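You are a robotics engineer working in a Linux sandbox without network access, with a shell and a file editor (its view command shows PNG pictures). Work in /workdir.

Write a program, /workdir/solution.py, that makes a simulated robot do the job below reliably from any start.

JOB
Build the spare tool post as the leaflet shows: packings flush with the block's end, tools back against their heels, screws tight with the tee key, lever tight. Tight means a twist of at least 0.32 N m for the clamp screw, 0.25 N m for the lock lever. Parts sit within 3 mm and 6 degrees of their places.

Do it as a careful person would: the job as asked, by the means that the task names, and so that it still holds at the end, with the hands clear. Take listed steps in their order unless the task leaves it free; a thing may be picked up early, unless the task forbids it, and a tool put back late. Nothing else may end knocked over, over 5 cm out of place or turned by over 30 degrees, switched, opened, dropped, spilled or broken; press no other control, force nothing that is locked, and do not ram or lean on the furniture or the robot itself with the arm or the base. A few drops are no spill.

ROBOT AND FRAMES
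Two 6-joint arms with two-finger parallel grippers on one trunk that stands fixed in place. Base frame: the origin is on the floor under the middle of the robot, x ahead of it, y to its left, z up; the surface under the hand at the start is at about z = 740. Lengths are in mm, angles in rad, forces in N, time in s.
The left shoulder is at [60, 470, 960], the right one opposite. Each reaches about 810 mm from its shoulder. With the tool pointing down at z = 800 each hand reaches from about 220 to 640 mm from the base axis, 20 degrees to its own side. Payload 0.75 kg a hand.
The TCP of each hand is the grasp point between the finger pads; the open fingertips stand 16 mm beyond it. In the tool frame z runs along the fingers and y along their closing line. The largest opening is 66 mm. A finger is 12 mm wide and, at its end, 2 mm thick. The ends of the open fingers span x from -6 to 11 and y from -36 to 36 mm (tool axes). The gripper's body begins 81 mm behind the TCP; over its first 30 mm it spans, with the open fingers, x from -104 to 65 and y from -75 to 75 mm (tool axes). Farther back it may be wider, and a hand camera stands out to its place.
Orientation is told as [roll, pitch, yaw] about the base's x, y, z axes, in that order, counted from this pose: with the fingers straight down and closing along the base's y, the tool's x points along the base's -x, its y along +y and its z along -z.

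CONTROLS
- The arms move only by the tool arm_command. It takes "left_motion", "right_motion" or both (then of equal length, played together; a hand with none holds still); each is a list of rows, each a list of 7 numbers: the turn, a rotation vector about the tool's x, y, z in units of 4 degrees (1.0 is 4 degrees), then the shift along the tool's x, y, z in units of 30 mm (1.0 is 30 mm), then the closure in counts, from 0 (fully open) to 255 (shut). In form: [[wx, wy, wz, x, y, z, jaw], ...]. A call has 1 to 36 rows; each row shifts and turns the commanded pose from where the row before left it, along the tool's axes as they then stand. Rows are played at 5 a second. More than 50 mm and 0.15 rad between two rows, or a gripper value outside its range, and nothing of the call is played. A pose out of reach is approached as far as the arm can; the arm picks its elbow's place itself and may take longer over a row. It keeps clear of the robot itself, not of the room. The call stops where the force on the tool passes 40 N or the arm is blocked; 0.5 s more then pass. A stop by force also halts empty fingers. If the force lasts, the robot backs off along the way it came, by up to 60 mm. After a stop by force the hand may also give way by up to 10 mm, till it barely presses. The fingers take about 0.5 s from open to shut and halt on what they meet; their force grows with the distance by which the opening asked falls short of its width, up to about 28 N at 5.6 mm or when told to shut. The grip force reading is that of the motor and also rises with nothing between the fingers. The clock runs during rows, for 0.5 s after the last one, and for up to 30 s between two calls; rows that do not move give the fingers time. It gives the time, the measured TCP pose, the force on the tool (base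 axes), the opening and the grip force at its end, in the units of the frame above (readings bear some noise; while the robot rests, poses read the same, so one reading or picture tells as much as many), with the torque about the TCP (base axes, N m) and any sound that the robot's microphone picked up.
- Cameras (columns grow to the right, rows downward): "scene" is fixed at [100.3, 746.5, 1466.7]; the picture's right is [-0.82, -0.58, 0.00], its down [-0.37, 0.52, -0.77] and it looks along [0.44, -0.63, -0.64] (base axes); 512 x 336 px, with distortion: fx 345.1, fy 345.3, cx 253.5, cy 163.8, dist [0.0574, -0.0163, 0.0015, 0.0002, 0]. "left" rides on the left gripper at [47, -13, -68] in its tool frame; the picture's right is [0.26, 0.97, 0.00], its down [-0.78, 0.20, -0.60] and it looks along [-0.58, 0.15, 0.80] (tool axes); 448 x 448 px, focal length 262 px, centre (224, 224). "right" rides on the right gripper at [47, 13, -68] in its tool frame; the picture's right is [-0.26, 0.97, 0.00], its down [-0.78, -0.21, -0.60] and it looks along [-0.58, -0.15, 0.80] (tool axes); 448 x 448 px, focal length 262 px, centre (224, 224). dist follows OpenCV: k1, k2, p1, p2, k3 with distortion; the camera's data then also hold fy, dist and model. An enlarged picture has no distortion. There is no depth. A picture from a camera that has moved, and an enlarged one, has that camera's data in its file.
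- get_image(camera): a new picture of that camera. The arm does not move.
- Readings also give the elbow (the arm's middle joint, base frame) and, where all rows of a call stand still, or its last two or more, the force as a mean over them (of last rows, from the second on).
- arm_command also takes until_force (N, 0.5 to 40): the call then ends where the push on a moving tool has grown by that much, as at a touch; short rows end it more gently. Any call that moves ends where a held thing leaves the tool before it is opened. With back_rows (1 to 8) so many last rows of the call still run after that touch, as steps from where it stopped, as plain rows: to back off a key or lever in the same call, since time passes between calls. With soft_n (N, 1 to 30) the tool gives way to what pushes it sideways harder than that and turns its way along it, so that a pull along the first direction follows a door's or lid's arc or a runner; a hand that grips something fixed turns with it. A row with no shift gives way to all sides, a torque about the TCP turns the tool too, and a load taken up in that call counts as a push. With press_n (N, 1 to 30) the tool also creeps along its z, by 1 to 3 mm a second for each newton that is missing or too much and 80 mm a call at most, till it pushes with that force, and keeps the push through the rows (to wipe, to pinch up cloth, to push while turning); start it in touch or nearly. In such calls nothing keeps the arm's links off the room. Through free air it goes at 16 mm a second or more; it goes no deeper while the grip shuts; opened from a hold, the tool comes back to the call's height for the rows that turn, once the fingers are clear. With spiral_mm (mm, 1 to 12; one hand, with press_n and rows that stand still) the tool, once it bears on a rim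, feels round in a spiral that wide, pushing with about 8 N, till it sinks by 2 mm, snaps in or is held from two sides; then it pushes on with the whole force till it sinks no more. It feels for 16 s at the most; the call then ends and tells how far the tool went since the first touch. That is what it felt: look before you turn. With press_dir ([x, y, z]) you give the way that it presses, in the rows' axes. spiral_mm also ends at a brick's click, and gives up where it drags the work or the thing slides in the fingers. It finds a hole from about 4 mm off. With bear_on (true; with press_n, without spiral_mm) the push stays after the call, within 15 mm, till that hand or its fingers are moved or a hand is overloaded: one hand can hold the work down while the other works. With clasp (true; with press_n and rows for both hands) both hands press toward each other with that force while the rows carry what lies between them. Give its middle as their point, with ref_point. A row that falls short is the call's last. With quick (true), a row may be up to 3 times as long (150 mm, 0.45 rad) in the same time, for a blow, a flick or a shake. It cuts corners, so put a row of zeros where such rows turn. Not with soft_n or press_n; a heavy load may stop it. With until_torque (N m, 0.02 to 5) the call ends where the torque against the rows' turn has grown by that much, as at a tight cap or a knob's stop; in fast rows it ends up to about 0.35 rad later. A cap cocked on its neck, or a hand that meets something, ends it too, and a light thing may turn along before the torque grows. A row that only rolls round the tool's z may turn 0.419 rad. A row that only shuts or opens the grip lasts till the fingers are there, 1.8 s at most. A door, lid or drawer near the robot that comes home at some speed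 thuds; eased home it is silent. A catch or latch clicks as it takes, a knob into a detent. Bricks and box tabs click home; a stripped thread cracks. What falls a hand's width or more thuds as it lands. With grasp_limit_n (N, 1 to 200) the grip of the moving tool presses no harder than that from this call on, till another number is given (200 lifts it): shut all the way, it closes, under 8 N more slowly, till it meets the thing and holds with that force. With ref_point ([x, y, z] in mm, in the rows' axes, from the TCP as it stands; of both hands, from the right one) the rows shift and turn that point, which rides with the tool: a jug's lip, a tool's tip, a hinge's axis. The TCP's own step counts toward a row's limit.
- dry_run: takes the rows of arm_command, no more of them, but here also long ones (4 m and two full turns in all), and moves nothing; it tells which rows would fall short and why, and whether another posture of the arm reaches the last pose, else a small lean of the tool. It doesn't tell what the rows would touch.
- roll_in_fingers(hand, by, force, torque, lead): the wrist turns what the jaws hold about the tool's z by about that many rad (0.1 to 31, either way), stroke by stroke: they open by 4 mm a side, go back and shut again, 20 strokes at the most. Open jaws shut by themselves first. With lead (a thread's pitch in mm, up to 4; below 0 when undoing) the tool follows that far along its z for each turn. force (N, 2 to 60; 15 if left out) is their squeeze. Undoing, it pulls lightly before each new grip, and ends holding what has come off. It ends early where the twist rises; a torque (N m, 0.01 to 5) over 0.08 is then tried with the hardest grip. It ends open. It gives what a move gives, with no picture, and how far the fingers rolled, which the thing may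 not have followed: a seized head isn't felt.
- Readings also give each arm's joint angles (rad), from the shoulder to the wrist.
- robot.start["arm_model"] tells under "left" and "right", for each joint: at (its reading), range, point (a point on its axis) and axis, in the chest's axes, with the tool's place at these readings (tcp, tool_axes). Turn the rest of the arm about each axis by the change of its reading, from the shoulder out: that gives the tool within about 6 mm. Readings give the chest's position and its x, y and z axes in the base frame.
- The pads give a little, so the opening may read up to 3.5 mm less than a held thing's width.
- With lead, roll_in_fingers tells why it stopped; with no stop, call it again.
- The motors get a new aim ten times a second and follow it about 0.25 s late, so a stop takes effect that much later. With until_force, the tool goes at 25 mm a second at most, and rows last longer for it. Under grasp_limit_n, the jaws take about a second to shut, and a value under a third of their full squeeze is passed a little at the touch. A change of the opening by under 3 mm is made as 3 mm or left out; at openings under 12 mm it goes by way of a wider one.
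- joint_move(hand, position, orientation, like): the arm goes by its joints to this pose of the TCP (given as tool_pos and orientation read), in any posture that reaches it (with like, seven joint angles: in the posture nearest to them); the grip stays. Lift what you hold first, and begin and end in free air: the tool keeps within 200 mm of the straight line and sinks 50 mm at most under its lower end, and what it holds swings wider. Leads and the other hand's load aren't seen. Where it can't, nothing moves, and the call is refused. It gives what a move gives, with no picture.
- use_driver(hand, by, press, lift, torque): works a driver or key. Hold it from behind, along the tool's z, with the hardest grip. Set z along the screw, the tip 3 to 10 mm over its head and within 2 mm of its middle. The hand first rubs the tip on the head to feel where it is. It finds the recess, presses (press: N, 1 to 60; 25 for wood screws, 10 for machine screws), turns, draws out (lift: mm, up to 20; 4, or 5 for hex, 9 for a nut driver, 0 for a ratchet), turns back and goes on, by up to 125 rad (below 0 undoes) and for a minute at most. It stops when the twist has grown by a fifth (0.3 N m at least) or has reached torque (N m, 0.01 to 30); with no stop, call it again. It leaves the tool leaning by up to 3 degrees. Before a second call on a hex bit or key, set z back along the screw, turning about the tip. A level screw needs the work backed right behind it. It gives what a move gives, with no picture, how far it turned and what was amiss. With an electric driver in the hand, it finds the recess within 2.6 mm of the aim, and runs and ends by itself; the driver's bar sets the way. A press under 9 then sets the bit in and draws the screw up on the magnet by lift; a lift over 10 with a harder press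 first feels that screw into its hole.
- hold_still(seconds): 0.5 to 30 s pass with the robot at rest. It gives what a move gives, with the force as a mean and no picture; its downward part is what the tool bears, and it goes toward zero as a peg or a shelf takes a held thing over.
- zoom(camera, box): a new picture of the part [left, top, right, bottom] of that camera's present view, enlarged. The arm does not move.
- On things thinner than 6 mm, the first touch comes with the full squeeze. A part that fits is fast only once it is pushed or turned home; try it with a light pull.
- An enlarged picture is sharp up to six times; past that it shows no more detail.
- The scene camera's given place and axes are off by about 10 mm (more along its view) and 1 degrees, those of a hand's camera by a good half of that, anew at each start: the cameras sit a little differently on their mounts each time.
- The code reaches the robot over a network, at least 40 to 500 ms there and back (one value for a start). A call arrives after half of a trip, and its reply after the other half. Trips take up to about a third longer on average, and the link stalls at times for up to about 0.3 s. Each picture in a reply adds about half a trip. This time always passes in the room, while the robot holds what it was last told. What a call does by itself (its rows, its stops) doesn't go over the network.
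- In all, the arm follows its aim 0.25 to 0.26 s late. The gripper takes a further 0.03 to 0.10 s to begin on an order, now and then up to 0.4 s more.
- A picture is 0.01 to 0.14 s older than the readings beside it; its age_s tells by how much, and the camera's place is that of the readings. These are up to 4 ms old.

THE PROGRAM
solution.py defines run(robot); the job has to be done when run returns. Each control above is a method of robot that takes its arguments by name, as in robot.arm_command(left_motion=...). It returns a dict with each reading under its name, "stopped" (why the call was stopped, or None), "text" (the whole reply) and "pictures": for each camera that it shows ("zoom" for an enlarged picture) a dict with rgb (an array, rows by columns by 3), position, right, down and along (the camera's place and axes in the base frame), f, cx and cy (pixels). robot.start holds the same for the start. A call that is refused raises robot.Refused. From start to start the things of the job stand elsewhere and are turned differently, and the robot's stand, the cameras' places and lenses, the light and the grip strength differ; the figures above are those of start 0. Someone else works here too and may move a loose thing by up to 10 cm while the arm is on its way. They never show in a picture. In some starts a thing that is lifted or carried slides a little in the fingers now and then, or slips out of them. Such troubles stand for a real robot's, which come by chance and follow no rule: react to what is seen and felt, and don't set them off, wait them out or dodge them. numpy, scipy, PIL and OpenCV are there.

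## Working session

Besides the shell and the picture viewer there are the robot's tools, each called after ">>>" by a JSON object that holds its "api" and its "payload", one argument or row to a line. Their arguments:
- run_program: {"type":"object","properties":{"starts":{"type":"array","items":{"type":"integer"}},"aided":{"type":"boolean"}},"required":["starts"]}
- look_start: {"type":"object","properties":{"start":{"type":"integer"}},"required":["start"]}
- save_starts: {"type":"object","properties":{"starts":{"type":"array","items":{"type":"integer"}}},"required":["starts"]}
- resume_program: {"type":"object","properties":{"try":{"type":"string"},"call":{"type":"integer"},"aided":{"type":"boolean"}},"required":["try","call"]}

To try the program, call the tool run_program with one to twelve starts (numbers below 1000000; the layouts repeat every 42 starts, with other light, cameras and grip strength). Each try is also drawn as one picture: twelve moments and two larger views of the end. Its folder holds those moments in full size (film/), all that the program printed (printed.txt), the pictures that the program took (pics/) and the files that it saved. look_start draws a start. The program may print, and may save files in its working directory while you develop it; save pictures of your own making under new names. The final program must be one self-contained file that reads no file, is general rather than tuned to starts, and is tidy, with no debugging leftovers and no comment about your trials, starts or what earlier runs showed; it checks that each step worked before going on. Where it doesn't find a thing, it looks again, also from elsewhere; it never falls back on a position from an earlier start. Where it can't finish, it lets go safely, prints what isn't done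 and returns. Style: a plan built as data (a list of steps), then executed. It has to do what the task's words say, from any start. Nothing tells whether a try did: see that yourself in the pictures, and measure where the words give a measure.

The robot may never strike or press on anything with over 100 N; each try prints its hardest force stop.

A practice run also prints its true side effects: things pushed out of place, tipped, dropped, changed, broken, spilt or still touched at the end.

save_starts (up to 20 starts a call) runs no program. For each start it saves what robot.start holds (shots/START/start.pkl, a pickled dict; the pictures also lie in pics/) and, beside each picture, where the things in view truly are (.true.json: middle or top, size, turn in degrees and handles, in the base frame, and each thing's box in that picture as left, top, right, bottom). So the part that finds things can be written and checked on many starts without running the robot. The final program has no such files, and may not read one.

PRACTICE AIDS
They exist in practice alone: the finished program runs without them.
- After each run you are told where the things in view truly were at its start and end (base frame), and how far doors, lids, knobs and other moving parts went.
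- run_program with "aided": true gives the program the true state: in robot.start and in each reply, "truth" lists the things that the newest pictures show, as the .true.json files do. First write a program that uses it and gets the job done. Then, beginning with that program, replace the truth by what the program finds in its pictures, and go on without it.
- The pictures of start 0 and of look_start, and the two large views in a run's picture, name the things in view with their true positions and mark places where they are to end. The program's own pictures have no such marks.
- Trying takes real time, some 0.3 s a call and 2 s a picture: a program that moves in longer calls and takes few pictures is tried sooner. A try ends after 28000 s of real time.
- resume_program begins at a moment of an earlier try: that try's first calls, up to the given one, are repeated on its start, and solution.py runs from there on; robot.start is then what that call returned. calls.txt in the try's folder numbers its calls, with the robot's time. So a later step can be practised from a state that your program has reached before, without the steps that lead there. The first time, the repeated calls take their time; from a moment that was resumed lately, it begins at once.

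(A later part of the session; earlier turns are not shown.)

View /workdir/tmp/m.png

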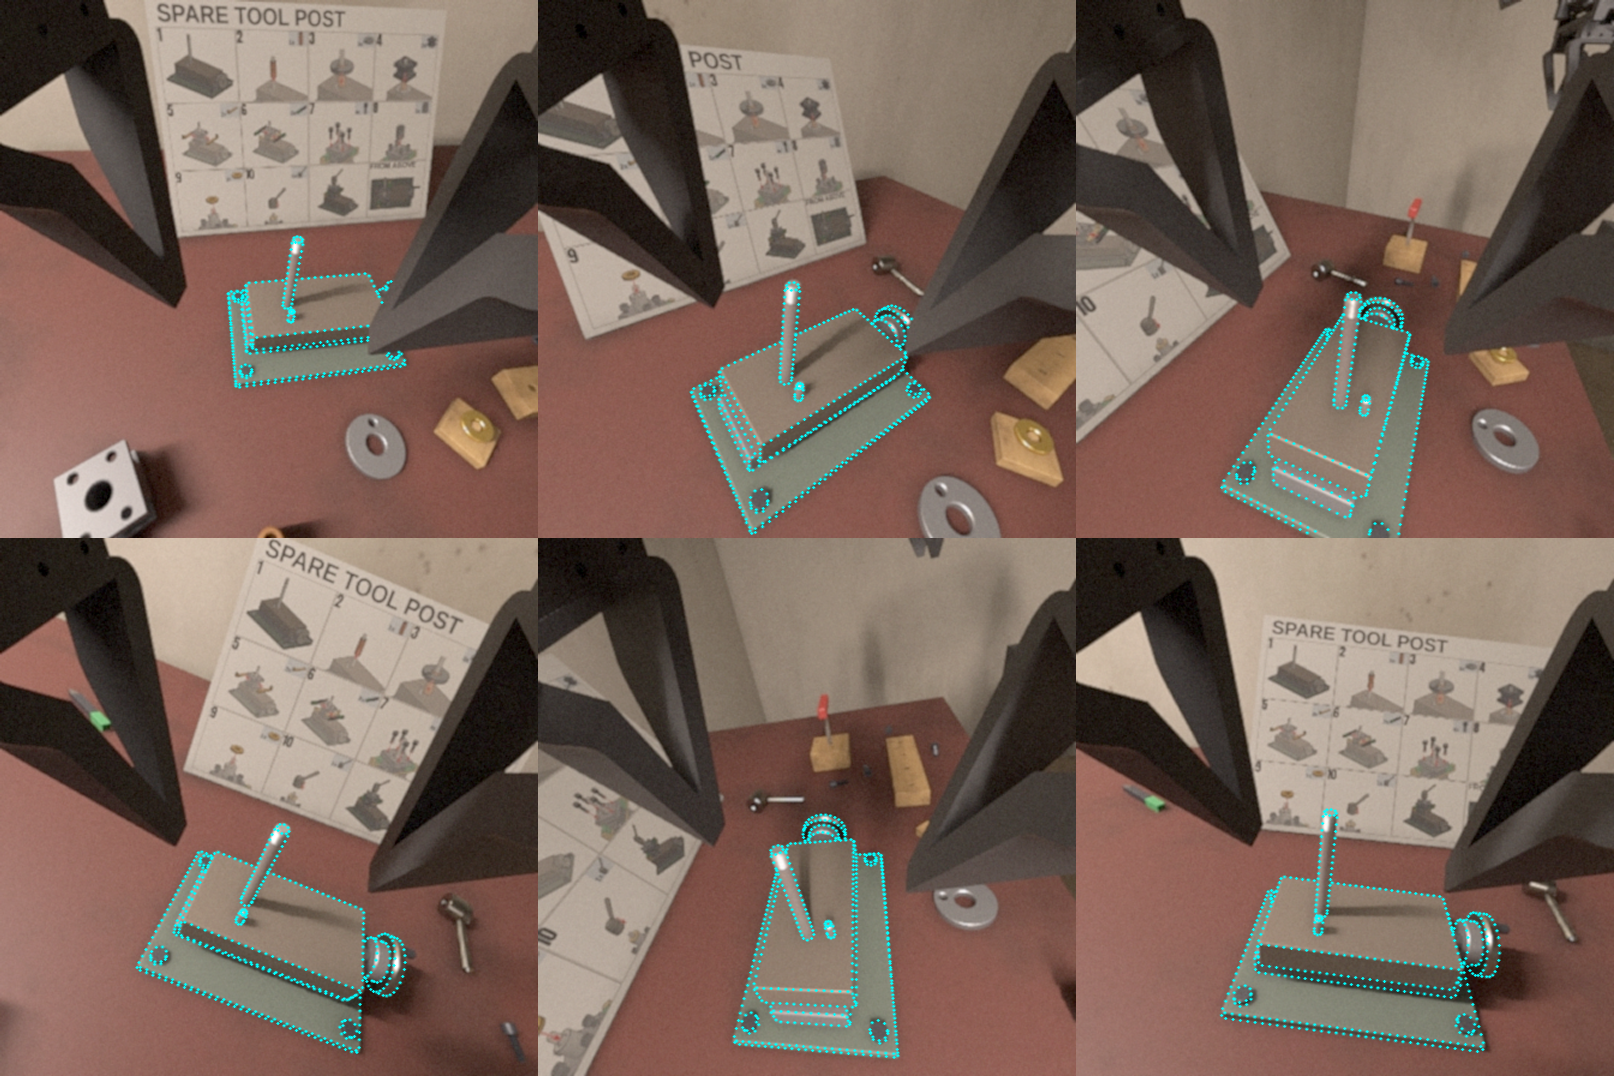

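```bash
cd /workdir && cat build.sh && cat src/1_math.py src/2_vision.py
```

```text
#!/bin/bash
cd /workdir
if [ "$1" = final ]; then cat src/[0-9]_*.py > solution.py; else cat src/[0-9]_*.py src/dev.py "$@" > solution.py; fi
python -c "import ast;ast.parse(open('solution.py').read())" && wc -l solution.py
"""Builds the spare tool post as its leaflet shows.

The hand cameras find every thing by fitting a model of its edges to the pictures.  The bolted
slide serves as the gauge that the arms are calibrated on.  Poses are 4 x 4 matrices in the base
frame, lengths are in mm and angles in rad.
"""
import functools
import itertools
from dataclasses import dataclass, field

import cv2
import numpy as np
from scipy.optimize import least_squares
from scipy.spatial import ConvexHull
from scipy.spatial.transform import Rotation

DEG = np.pi / 180
TABLE = 740.0
X, Y, Z = np.eye(3)


class Trouble(Exception):
    """A step did not go as planned."""


# ---------------------------------------------------------------- rigid motions

def at(x=0.0, y=0.0, z=0.0):
    return np.array([[1, 0, 0, x], [0, 1, 0, y], [0, 0, 1, z], [0, 0, 0, 1.0]])


def rx(a):
    c, s = np.cos(a), np.sin(a)
    return np.array([[1, 0, 0, 0], [0, c, -s, 0], [0, s, c, 0], [0, 0, 0, 1]])


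def ry(a):
    c, s = np.cos(a), np.sin(a)
    return np.array([[c, 0, s, 0], [0, 1, 0, 0], [-s, 0, c, 0], [0, 0, 0, 1]])


def rz(a):
    c, s = np.cos(a), np.sin(a)
    return np.array([[c, -s, 0, 0], [s, c, 0, 0], [0, 0, 1, 0], [0, 0, 0, 1]])


def pose(axes, place=(0, 0, 0)):
    T = at(*place)
    T[:3, :3] = axes[:3, :3]
    return T


def twist(step):
    """The pose given by a rotation vector followed by a shift."""
    return pose(cv2.Rodrigues(np.array(step[:3], float))[0], step[3:])


def inv(T):
    return pose(T.T, -T[:3, 3] @ T[:3, :3])


def apply(T, points):
    return np.asarray(points, float) @ T[:3, :3].T + T[:3, 3]


def length(v):
    return np.linalg.norm(v, axis=-1)


def unit(v):
    return v / (length(v)[..., None] + 1e-12)


def wrap(a, period=2 * np.pi):
    return (a + period / 2) % period - period / 2


def heading(v):
    return np.arctan2(v[1], v[0])


def lean(T):
    """The angle between a pose's z and the vertical."""
    return np.arccos(np.clip(T[2, 2], -1, 1))


def gap(A, B):
    """The rotation vector and the shift, in base axes, that take pose B to pose A."""
    R = A[:3, :3] @ B[:3, :3].T
    v, c = np.array([R[2, 1] - R[1, 2], R[0, 2] - R[2, 0], R[1, 0] - R[0, 1]]) / 2, (R.trace() - 1) / 2
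    v = unit(v) * np.arctan2(length(v), c) if c > -0.99 else Rotation.from_matrix(R).as_rotvec()
    return np.concatenate([v, A[:3, 3] - B[:3, 3]])


def nudge(T, step):
    """Turns a pose about its own origin and shifts it, both in base axes."""
    return pose(twist(step) @ T, T[:3, 3] + step[3:])


def about(point, T):
    """The turn T, made about a point."""
    return at(*point) @ T @ at(*-np.asarray(point, float))


def along(z, place=(0, 0, 0)):
    """A pose whose z points along the given direction."""
    z = unit(np.asarray(z, float))
    x = unit(np.cross(Y if abs(z[1]) < 0.9 else X, z))
    return pose(np.stack([x, np.cross(z, x), z], 1), place)


def between(A, B, step=15.0, turn=0.1):
    """Poses on the straight way from A (left out) to B."""
    d = gap(B, A)
    n = int(max(length(d[3:]) / step, length(d[:3]) / turn)) + 1
    return [nudge(A, d * k / n) for k in range(1, n + 1)]


def belief(degrees, mm, axes=np.eye(4)):
    """The information matrix of a pose known to within these spreads along the given axes."""
    spread = np.concatenate([DEG * np.ones(3) * degrees, np.ones(3) * mm])
    R = np.kron(np.eye(2), axes[:3, :3])
    return R @ np.diag(spread ** -2.0) @ R.T


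# ---------------------------------------------------------------- models and how they are fitted to pictures

class Shape:
    """A union of convex solids, with the edges that a camera sees on them."""

    def __init__(self):
        self.solids, self.lines, self.rims, self.rods, self.sampled = [], [], [], [], {}

    def hull(self, corners, paint='grey'):
        self.solids.append((ConvexHull(corners), paint))
        return self

    def line(self, *corners):
        self.lines += [np.array(pair, float) for pair in zip(corners, corners[1:])]
        return self

    def rim(self, centre, radius, normal=Z):
        self.rims.append((along(normal, centre), radius))
        return self

    def box(self, low, high, paint='grey', edges='xyz'):
        corners = np.array(list(itertools.product(*zip(low, high))), float)
        for a, b in itertools.combinations(corners, 2):
            if (a != b).sum() == 1 and 'xyz'[(a != b).argmax()] in edges:
                self.line(a, b)
        return self.hull(corners, paint)

    def rod(self, start, end, radius, paint='grey', rims=(0, 1)):
        T, height = along(np.subtract(end, start), start), length(np.subtract(end, start))
        self.rods.append((T, height, radius))
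        self.rims += [(T @ at(z=k * height), radius) for k in rims]
        return self.hull(np.concatenate([apply(T @ at(z=z), radius * circle(16)) for z in (0, height)]), paint)

    def planes(self):
        faces = [np.unique(hull.equations.round(6), axis=0) for hull, _ in self.solids]
        return np.concatenate(faces), np.cumsum([0] + [len(f) for f in faces[:-1]])

    def corners(self):
        return np.concatenate([hull.points[hull.vertices] for hull, _ in self.solids])

    def middle(self):
        return (self.corners.min(0) + self.corners.max(0)) / 2

    def radius(self):
        return length(self.corners - self.middle).max()

    def skin(self):
        """Points all over the surface, and the paint of each."""
        points, paints, step = [], [], np.clip(self.radius / 12, 2, 5)
        for hull, paint in self.solids:
            found = []
            for triangle in hull.points[hull.simplices]:
                n = int(2 * length(triangle - triangle[[1, 2, 0]]).max() / step) + 1
                i, j = np.triu_indices(n + 1)
                found.append(np.stack([i, j - i, n - j], 1) @ triangle / n)
            found = np.concatenate(found)
            points.append(found[np.unique(np.floor(found / step + 0.01), axis=0, return_index=True)[1]])
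            paints += [paint] * len(points[-1])
        return np.concatenate(points), np.array(paints)

    def distance(self, points):
        """How far each point is outside the shape (less than the true distance near corners)."""
        planes, firsts = self.planes
        return np.maximum.reduceat(points @ planes[:, :3].T + planes[:, 3], firsts, 1).min(1)

    def hides(self, eye, points, inset=0.25):
        planes, firsts = self.planes
        near = points @ planes[:, :3].T + planes[:, 3] + inset
        fall = near - (planes[:, :3] @ eye + planes[:, 3] + inset)
        cut = near / np.where(abs(fall) < 1e-9, 1e-9, fall)
        enter = np.maximum.reduceat(np.where(fall > -1e-9, cut, 0), firsts, 1)
        leave = np.minimum.reduceat(np.where(fall > -1e-9, 1, cut), firsts, 1)
        return (np.maximum(enter, 0) < np.minimum(leave, 1)).any(1)

    def edges(self, eye, step):
        """Points on the edges that the shape itself leaves in sight, and the edges' directions."""
        step = 1.4 ** round(np.log(step) / np.log(1.4))
        if step not in self.sampled:
            pieces = [sample_line(a, b, step) for a, b in self.lines]
            for T, radius in self.rims:
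                ring = circle(max(8, int(2 * np.pi * radius / step)))
                pieces.append((apply(T, radius * ring), np.cross(Z, ring) @ T[:3, :3].T))
            self.sampled[step] = [tuple(np.concatenate(part) for part in zip(*pieces))]
        pieces = list(self.sampled[step])
        for T, height, radius in self.rods:
            e = apply(inv(T), eye)
            for side in (-1, 1):
                foot = T @ rz(heading(e) + side * np.arccos(min(1, radius / length(e[:2]))))
                pieces.append(sample_line(*apply(foot, [[radius, 0, 0], [radius, 0, height]]), step))
        points, directions = (np.concatenate(part) for part in zip(*pieces))
        seen = ~self.hides(eye, points) if self.solids else np.ones(len(points), bool)
        return points[seen], directions[seen]


def circle(n):
    a = np.arange(n) * 2 * np.pi / n
    return np.stack([np.cos(a), np.sin(a), 0 * a], 1)


def sample_line(a, b, step):
    n = max(1, int(length(b - a) / step))
    return a + np.outer((np.arange(n) + 0.5) / n, b - a), np.tile(unit(b - a), (n, 1))


def edge_strength(across, lengthwise):
    g = np.maximum(across - 1.5 * lengthwise, 0) ** 2
    return g / (g + 0.025 ** 2)


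class View:
    """A picture with the pose of its camera, and the (shape, pose) pairs that may block its sight."""

    def __init__(self, picture, camera, blockers=()):
        self.rgb, self.f, self.camera, self.blockers = picture['rgb'], picture['f'], camera, list(blockers)
        self.centre = np.array([picture['cx'], picture['cy']]) - 0.5
        smooth = cv2.GaussianBlur(self.rgb.astype(np.float32), (0, 0), 1.0)
        level = cv2.GaussianBlur(smooth.mean(2), (0, 0), 5)[..., None] + 14
        self.gx, self.gy = (cv2.Sobel(smooth, cv2.CV_32F, *d, scale=1 / 8) / level for d in ((1, 0), (0, 1)))

    def pixels(self, points):
        P = apply(inv(self.camera), points)
        return self.centre + self.f * P[..., :2] / np.maximum(P[..., 2:], 1)

    def ground(self, pixels, height):
        """Where the rays through these pixels meet a level plane."""
        flat = (np.asarray(pixels, float) - self.centre) / self.f
        rays = flat @ self.camera[:3, :2].T + self.camera[:3, 2]
        return self.camera[:3, 3] + rays * (height - self.camera[2, 3]) / np.minimum(rays[..., 2:], -0.05)

    def sees(self, points):
        u, eye = self.pixels(points), self.camera[:3, 3]
        seen = ((u > 2) & (u < len(self.rgb) - 3)).all(1) & ((points - eye) @ self.camera[:3, 2] > 15)
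        for shape, T in self.blockers:
            rays, middle = points[seen] - eye, apply(T, shape.middle) - eye
            if (length(np.cross(unit(rays), middle)) < shape.radius).any():
                seen[seen] = ~shape.hides(apply(inv(T), eye), apply(inv(T), points[seen]))
        return seen

    def outline(self, shape, T, spacing=7):
        """The points of a shape's edges in sight, their pixels and the edges' normals there."""
        eye = apply(inv(T), self.camera[:3, 3])
        points, directions = shape.edges(eye, max(0.5, spacing * length(eye) / self.f))
        points = apply(T, points)
        seen = self.sees(points)
        points, directions = points[seen], directions[seen] @ T[:3, :3].T
        u = self.pixels(points)
        return points, u, unit(self.pixels(points + 0.01 * directions) - u)[:, ::-1] * [1, -1]

    def crossings(self, u, normals, reach):
        """The picture's edges met along each normal: how far away they are and how clear."""
        steps, tangents = np.arange(-reach, reach + 1), normals[:, ::-1] * [1, -1]
        gx = gy = 0
        for aside in (-1.5, 0, 1.5):
            where = ((u + aside * tangents)[:, None] + steps[:, None] * normals[:, None]).astype(np.float32)
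            gx, gy = (s + cv2.remap(g, where, None, cv2.INTER_LINEAR) / 3 for s, g in ((gx, self.gx), (gy, self.gy)))
        across, lengthwise = (length(gx * d[:, None, :1] + gy * d[:, None, 1:]) for d in (normals, tangents))
        a, b, c = across[:, :-2], across[:, 1:-1], across[:, 2:]
        offsets = steps[1:-1] + np.clip((a - c) / np.minimum(2 * (a - 2 * b + c), -1e-9), -0.5, 0.5)
        return offsets, np.where((b >= a) & (b > c), edge_strength(b, lengthwise[:, 1:-1]), 0)

    def edge_maps(self):
        """For eight directions, how near each pixel is to an edge with that normal."""
        maps = []
        for c, s, _ in circle(16)[:8]:
            g = edge_strength(length(self.gx * c + self.gy * s), length(self.gy * c - self.gx * s))
            maps.append(cv2.GaussianBlur(cv2.dilate(g.astype(np.float32), np.ones((3, 3))), (0, 0), 1.5))
        return np.array(maps)

    def best_shift(self, shape, T, reach):
        """The shift in pixels that lays a shape's edges best on the picture's, and how well."""
        points, u, normals = self.outline(shape, T, 8)
        maps = np.pad(self.edge_maps, ((0, 0), (reach, reach), (reach, reach)))
        total = np.zeros((reach + 1, reach + 1))
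        for (a, b), k in zip(u.round().astype(int), np.round(heading(normals.T) * 8 / np.pi).astype(int) % 8):
            total += maps[k, b:b + 2 * reach + 1:2, a:a + 2 * reach + 1:2]
        return np.array(np.unravel_index(total.argmax(), total.shape))[::-1] * 2 - reach, total.max() / (len(u) + 5)

    def slid(self, shape, T, reach, level=False):
        """A pose moved across the picture, or on its level, to where its edges fit best."""
        middle = apply(T, shape.middle if shape.solids else np.zeros(3))
        shift, _ = self.best_shift(shape, T, reach)
        if level:
            return at(*self.ground(self.pixels(middle) + shift, middle[2]) - middle) @ T
        return at(*self.camera[:3, :2] @ shift * apply(inv(self.camera), middle)[2] / self.f) @ T


@dataclass
class Fit:
    pose: np.ndarray
    information: np.ndarray
    score: float
    points: int


def refine(shape, start, prior, views, widths=(8, 5, 3, 2, 1.3, 1), pivot=None):
    """Fits a shape's edges to the views.  The prior tells how well start is known, about the pivot."""
    to_pivot = np.eye(4) if pivot is None else at(*apply(inv(start), pivot))
    first = T = start @ to_pivot
    for width in widths:
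        rows, offsets, strengths = [], [], []
        for view in views:
            points, u, normals = view.outline(shape, T @ inv(to_pivot))
            if len(points) < 3:
                continue
            P = apply(inv(view.camera), points)
            pull = view.f / P[:, 2:] * np.c_[normals, -(normals * P[:, :2]).sum(1) / P[:, 2]] @ view.camera[:3, :3].T
            rows.append(np.c_[np.cross(points - T[:3, 3], pull), pull])
            for store, found in zip((offsets, strengths), view.crossings(u, normals, int(3 * width + 2))):
                store.append(found)
        if sum(map(len, rows)) < 8:
            return Fit(start, np.zeros((6, 6)), 0.0, 0)
        J, offsets, strengths = (np.concatenate(part) for part in (rows, offsets, strengths))
        step, so_far = np.zeros(6), gap(T, first)
        for _ in range(4):
            votes = strengths * np.exp(-0.5 * ((offsets - (J @ step)[:, None]) / width) ** 2)
            total = votes.sum(1)
            weights = total / (total + 0.25) / (2 * width) ** 2
            information = J.T @ (J * weights[:, None])
            wanted = (votes * offsets).sum(1) / (total + 1e-9)
            step = np.linalg.solve(information + prior, J.T @ (weights * wanted) - prior @ so_far)
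        T = nudge(T, step)
    score = (strengths * np.exp(-0.5 * ((offsets - (J @ step)[:, None]) / 1.5) ** 2)).max(1).mean()
    return Fit(T @ inv(to_pivot), information, score, len(J))
```

```bash
cd /workdir && cat src/3_parts.py src/4_arm.py
```

```text
# ---------------------------------------------------------------- the things of the job

STUD_TOP = 96.7
SLIDE_HEIGHT = 53.6
PIN = np.array([-19.0, 0, 0])
SCREW_HOLES = [np.array([x, y, 42.0]) for x in (14.1, -14.1) for y in (21.3, -21.3)]


def slide_shape():
    s = Shape().box((-36, -108, -25), (36, 42, 0)).box((-29, -116.3, -46.1), (29, 47.4, -25))
    s.box((-62.2, -130.4, -SLIDE_HEIGHT), (62.2, 62.2, -46.1), 'plate')
    s.rod((0, 0, 0), (0, 0, STUD_TOP - 0.8), 4.76, rims=[0]).rim((0, 0, STUD_TOP), 4)
    s.rod(PIN, PIN + 14 * Z, 3, rims=[0]).rim(PIN + 15 * Z, 2.3)
    s.rod((0, -118.8, -13), (0, -130.8, -13), 17).rod((0, -130.8, -13), (0, -140, -13), 24.4)
    for x, y in itertools.product((-50.3, 50.3), (50.4, -118.8)):
        s.rod((x, y, -46.1), (x, y, -40.6), 6.2, 'dark')
    return s.hull(list(itertools.product((-22, 22), (-140, -166), (-35, 9))))


def block_shape():
    s = Shape().box((-26, -28, 0), (26, 28, 9.7)).box((-26, -28, 31.3), (26, 28, 42))
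    s.box((-26, -14.5, 9.7), (26, 14.5, 31.3), edges='xz').rim((0, 0, 42), 10.3)
    for hole in SCREW_HOLES:
        s.rim(hole, 4.7)
    return s


def tool_shape():
    s = Shape().box((-48, -6, 0), (-17.5, 6, 12), 'green').box((-17.5, -6, 0), (35.4, 6, 12), 'dark', 'x')
    s.line((35.4, 6, 12), (48, 5.8, 12), (35.4, -3, 12))
    return s.hull([(35.4, y, z) for y in (-4, 6) for z in (0, 12)] + [(48, 5.8, 12)])


def lever_shape():
    s = Shape().rod((0, 0, 0), (0, 0, 27.6), 15, 'dark').rim((0, 0, 18.2), 15).rim((0, 0, 0), 6.5)
    s.hull(np.concatenate([15 * circle(16) + 27.6 * Z, 10.5 * circle(16) + 30.9 * Z]), 'dark').rim(30.9 * Z, 10.5)
    return s.rod((10, 0, 21.5), (66.8, 0, 41), 4.4, 'dark', rims=[])


def screw_block_shape():
    s = Shape().box((-85, -22, 0), (85, 22, 22), 'wood')
    for x in (-66, -22, 22, 66):
        s.rim((x, 0, 22), 4.5)
    return s


SHAPES = {
    'slide': slide_shape(),
    'sleeve': Shape().rod((0, 0, 0), (0, 0, 48), 9, 'bronze').rim(48 * Z, 6.24),
    'ring': Shape().rod((0, 0, 0), (0, 0, 8), 27).rim(8 * Z, 10.3).rim(PIN + 8 * Z, 4.9),
    'block': block_shape(),
    'packing': Shape().box((-39, -6, 0), (39, 6, 5), 'brass').box((-39, -6, 5), (-32, 6, 17), 'brass'),
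    'tool': tool_shape(),
    'screw': Shape().rod(22 * Z, 30 * Z, 6.5, 'dark').rod((0, 0, 0), 22 * Z, 3.9, 'dark', rims=[0]).rim(30 * Z, 3.5),
    'collar': Shape().rod((0, 0, 0), (0, 0, 28), 12).rim(28 * Z, 6.4),
    'washer': Shape().rod((0, 0, 0), (0, 0, 5), 14, 'brass').rim(5 * Z, 6.4),
    'lever': lever_shape(),
    'key': Shape().box((-36, -7, 93), (36, 7, 106), 'red').rod((0, 0, 0), 93 * Z, 3.2, rims=[]),
    'key block': Shape().box((-28, -28, 0), (28, 28, 34), 'wood').rim(34 * Z, 4.5),
    'peg': Shape().box((-22, -22, 0), (22, 22, 11.7), 'wood').rod(11.7 * Z, 20 * Z, 8, 'wood', rims=[]),
    'screw block': screw_block_shape(),
    'rest': (Shape().box((-42, -22, 0), (42, -12.4, 14)).box((-42, 12.4, 0), (42, 22, 14))
             .box((-42, -12.4, 0), (42, 12.4, 5.4))),
}


# ---------------------------------------------------------------- the gripper, in its tool frame

TIP = np.array([2.9, 0, 16.0])
FINGER = [[(8, 0, 16), (-2.1, 0, 16), (7.5, 2.2, 16), (-2.1, 2.2, 16),
           (17, 4.9, -30), (-18.5, 4.5, -30), (17, 21.8, -30), (-18.5, 21.8, -30)],
          [(17, 4.9, -30), (-18.5, 4.5, -30), (17, 21.8, -30), (-18.5, 21.8, -30)]
          + list(itertools.product((29, -25), (6, 24), (-45, -55)))
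          + list(itertools.product((17, -22), (6, 26), [-81]))]
FINGER_EDGES = [[(16.53, 4.95, -30), (7.98, 0, 16), (-2.11, 0, 16), (-23.67, 5.88, -45)],
                [(7.51, 2.18, 16), (16.96, 21.79, -30)],
                [(8.27, 4.95, -35), (1.26, 1.98, -1.43), (-13.58, 5.88, -45)]]
BODY = [((-28, -75, -116), (28, 75, -81)), ((-30, -30, -215), (30, 30, -116)),
        ((-104, -28, -175), (-28, 28, -98)), ((28, -27, -92), (66, 27, -62))]
OPEN = 66.0


def both_fingers(corners, opening):
    return [(np.array(corners) + opening / 2 * Y) * [1, side, 1] for side in (-1, 1)]


@functools.lru_cache(None)
def finger_shape(opening):
    s = Shape()
    for piece in FINGER:
        for corners in both_fingers(piece, opening):
            s.hull(corners)
    return s


@functools.lru_cache(None)
def gripper_shape(opening):
    s = Shape()
    s.solids += finger_shape(opening).solids
    for low, high in BODY:
        s.box(low, high)
    return s


def finger_outline(opening):
    s = Shape()
    for edge in FINGER_EDGES:
        for corners in both_fingers(edge, opening):
            s.line(*corners)
    return s


def tool_axes(azimuth, tilt=0.0, roll=0.0):
    """The fingers point down, then tilt so that they point toward the azimuth; the camera is behind them."""
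    return rz(azimuth) @ ry(np.pi - tilt) @ rz(roll)


# ---------------------------------------------------------------- the arms

SIDES = {'left': -1, 'right': 1}
RANGES = np.array([[-3.0, 3.0], [-1.7, 1.15], [0.64, 2.9], [-2.9, 2.9], [0.2, 2.1], [-2.95, 2.95]])
READING_OFFSETS = np.array([0, -1.4, 0.9, 0, -0.2, 0]) / 1000
DROOP = np.array([0, 54, 16, 40, 40, 0]) / 1e6
FRICTION = np.array([2, 10.5, 6.5, 3, 4, 2.5]) / 1000


def shoulder(side):
    return np.array([60, -470 * SIDES[side], 960.0])


def links(side, q):
    s = SIDES[side]
    steps = [at(*shoulder(side)) @ rz(s * q[0]), ry(q[1]), at(60, 0, 300) @ ry(q[2]),
             at(z=300) @ rz(s * q[3]), ry(q[4]), rz(s * q[5]) @ at(z=200)]
    return np.array(list(itertools.accumulate(steps, np.matmul)))


def forward(side, q):
    return links(side, q)[-1]


def jacobian(side, q, point=(0, 0, 0)):
    """How the tool turns, and a point of the tool frame moves, with each joint."""
    L = links(side, q)
    axes = np.where(np.array([1, 0, 0, 1, 0, 1])[:, None], SIDES[side] * L[:, :3, 2], L[:, :3, 1])
    return np.concatenate([axes.T, np.cross(axes, apply(L[-1], point) - L[:, :3, 3]).T])


def inverse(side, T):
    """The joint angles of a tool pose; one that is too far gives a straight elbow."""
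    s, wrist = SIDES[side], T[:3, 3] - 200 * T[:3, 2] - shoulder(side)
    upper, crook = np.hypot(60, 300), np.arctan2(60, 300)
    bend = np.arccos(np.clip((wrist @ wrist - upper ** 2 - 300 ** 2) / (600 * upper), -1, 1))
    lift = np.arctan2(length(wrist[:2]), wrist[2]) - np.arctan2(300 * np.sin(bend), upper + 300 * np.cos(bend))
    M = (rz(heading(wrist)) @ ry(lift + bend)).T @ T
    return np.array([s * heading(wrist), lift - crook, bend + crook, s * np.arctan2(M[1, 2], M[0, 2]),
                     np.arccos(np.clip(M[2, 2], -1, 1)), s * np.arctan2(M[2, 1], -M[2, 0])])


def leeway(q):
    """How far the joints are from the ends of their ranges."""
    return min((q - RANGES[:, 0]).min(), (RANGES[:, 1] - q).min())


def leverage(side, q):
    """The lever of the hand's weight about each joint."""
    return jacobian(side, q, (0, 0, -100))[5]


def camera_pose(picture):
    axes = np.stack([picture['right'], picture['down'], picture['along']], 1)
    return pose(Rotation.from_matrix(axes).as_matrix(), picture['position'])


class Arm:
    """One arm.  It leads each joint's command by that joint's droop and friction."""

    def __init__(self, robot, side):
        self.robot, self.side = robot, side
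        self.errors = np.zeros(14)
        self.lead, self.band = np.zeros(6), np.zeros(6)
        self.jaw, self.held, self.command = 0.0, None, None
        self.read(robot.start)
        self.lens = inv(forward(side, self.q)) @ camera_pose(robot.start['pictures'][side])

    def read(self, reply):
        side, self.reply = self.side, reply
        told = pose(Rotation.from_euler('xyz', reply[side + '_orientation']).as_matrix() @ ry(np.pi)[:3, :3],
                    reply[side + '_tool_pos'])
        q = np.delete(reply[side + '_joint angles'], 2) + READING_OFFSETS
        J, trust = jacobian(side, q), belief(0.06, 0.12)
        self.q = q + np.linalg.solve(J.T @ trust @ J + np.eye(6) / 0.0007 ** 2, J.T @ trust @ gap(told, forward(side, q)))
        self.opening = reply[side + '_opening']

    def true_pose(self, q, errors=None):
        """Where the fingers truly are at these readings: joint offsets, sag, and the fingers' seat."""
        e = self.errors if errors is None else errors
        sag = np.array([0, e[6], e[7], 0, 0, 0]) * leverage(self.side, q) / 500
        return forward(self.side, q + e[:6] + sag) @ twist(e[8:])

    @property
    def pose(self):
        return self.true_pose(self.q)

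    def joints(self, T):
        """The readings at which the fingers truly are at T."""
        q = inverse(self.side, T @ inv(twist(self.errors[8:]))) - self.errors[:6]
        return q - np.array([0, *self.errors[6:8], 0, 0, 0]) * leverage(self.side, q) / 500

    def leeway(self, T):
        return leeway(inverse(self.side, T) - self.errors[:6])

    def azimuth(self, point):
        return heading(np.subtract(point[:2], shoulder(self.side)[:2]))

    def aim(self, q, directions):
        """The command that holds the joints at q while they turn in these directions."""
        droop = DROOP * leverage(self.side, q)
        return q + droop + self.lead + directions * (FRICTION + 0.42 * abs(droop) + self.band)

    def play(self, poses, **options):
        """Sends the commanded poses as rows; tells whether they were all played."""
        rows, last = [], self.command
        for T in poses:
            for piece in between(last, T, 48, 0.145):
                d = gap(inv(last) @ piece, np.eye(4))
                rows.append([*d[:3] / (4 * DEG), *d[3:] / 30, self.jaw])
                last = piece
        self.command = last
        for k in range(0, len(rows), 36):
            self.read(self.robot.arm_command(**{self.side + '_motion': rows[k:k + 36]}, **options))
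            if self.reply['stopped']:
                self.command = forward(self.side, self.aim(self.q, 0))
                return False
        return True

    def follow(self, path, free=True):
        """Runs through joint readings and rests in the middle of the friction's band, where nothing creeps."""
        path = np.array([self.q, *path])
        directions = np.clip(np.diff(path, axis=0) / 0.0004, -1, 1)
        aims = [self.aim(path[0], directions[0])] + [self.aim(q, d) for q, d in zip(path[1:], directions)]
        if not self.play([forward(self.side, q) for q in aims + aims[-1:] * 2 + [self.aim(path[-1], 0)]]):
            raise Trouble(f'the {self.side} arm was stopped: {self.reply["stopped"]}')
        if free:
            short = np.clip(path[-1] - self.q, -0.012, 0.012)
            self.lead += 0.6 * short * abs(directions[-1])
            self.band = np.clip(self.band + 0.15 * short * directions[-1], -0.003, 0.004)

    def glide(self, *poses, step=15.0, turn=0.1, free=True):
        """Straight lines through true poses."""
        way = [T for A, B in zip([self.pose, *poses], poses) for T in between(A, B, step, turn)]
        self.follow([self.joints(T) for T in way], free)

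    def settle(self, T, point=TIP, sideways=0.35, height=1.0):
        """Small corrections, with as few of the large joints as will do, until a tool point is in place."""
        for _ in range(5):
            error = gap(T @ at(*point), self.pose @ at(*point))
            if length(error[3:5]) < sideways and abs(error[5]) < height and length(error[:3]) < 0.8 * DEG:
                break
            J, trust = jacobian(self.side, self.q, point), belief(0.4, (sideways / 2, sideways / 2, height / 2))
            choices = []
            for moving in itertools.product((0, 1), repeat=3):
                K = J * [*moving, 1, 1, 1]
                step = np.linalg.solve(K.T @ trust @ K + np.eye(6) / 0.02 ** 2, K.T @ trust @ error)
                left = error - K @ step
                choices.append((left @ trust @ left + 3 * sum(moving), step))
            self.follow([self.q + min(choices, key=lambda c: c[0])[1]])

    def set_jaw(self, opening):
        """Takes effect with the next move."""
        self.jaw = float(np.clip(255 * (1 - opening / OPEN), 0, 255))

    def grip(self, opening, **options):
        self.set_jaw(opening)
        self.play([self.command] * 2, **options)

    def wake(self, T):
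        """Sets the commanded pose anew, by a move of the joints through free air."""
        q = self.joints(T)
        self.command = forward(self.side, q)
        angles = Rotation.from_matrix((self.command @ ry(np.pi))[:3, :3]).as_euler('xyz')
        self.read(self.robot.joint_move(hand=self.side, position=self.command[:3, 3], orientation=angles,
                                        like=np.insert(q, 2, 0)))

    def looking(self, point, distance, azimuth, tilt, roll=0.0, pixel=(0, -0.3)):
        """The tool pose that shows a point in the part of the picture that the fingers leave free."""
        camera = tool_axes(azimuth, tilt, roll) @ self.lens
        return pose(camera, point - distance * unit(camera[:3, :3] @ [*pixel, 1])) @ inv(self.lens)

    def view(self, points=None, margin=1.25):
        """A new picture, enlarged round the points if there are any."""
        box = None
        if points is not None:
            P = apply(inv(self.pose @ self.lens), points)
            u = np.clip(224 + 262.3 * P[:, :2] / np.maximum(P[:, 2:], 10), 0, 448)
            size = int(np.clip(margin * np.ptp(u, axis=0).max() + 8, 76, 448))
            corner = np.clip((u.min(0) + u.max(0) - size) / 2, 0, 448 - size).astype(int).tolist()
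            box = corner + [c + size for c in corner] if size < 400 else None
        if box:
            picture = self.robot.zoom(camera=self.side, box=box)['pictures']['zoom']
        else:
            picture = self.robot.get_image(camera=self.side)['pictures'][self.side]
        view = View(picture, self.pose @ self.lens, [(finger_shape(round(self.opening)), self.pose)])
        view.arm, view.q = self, self.q.copy()
        return view
```

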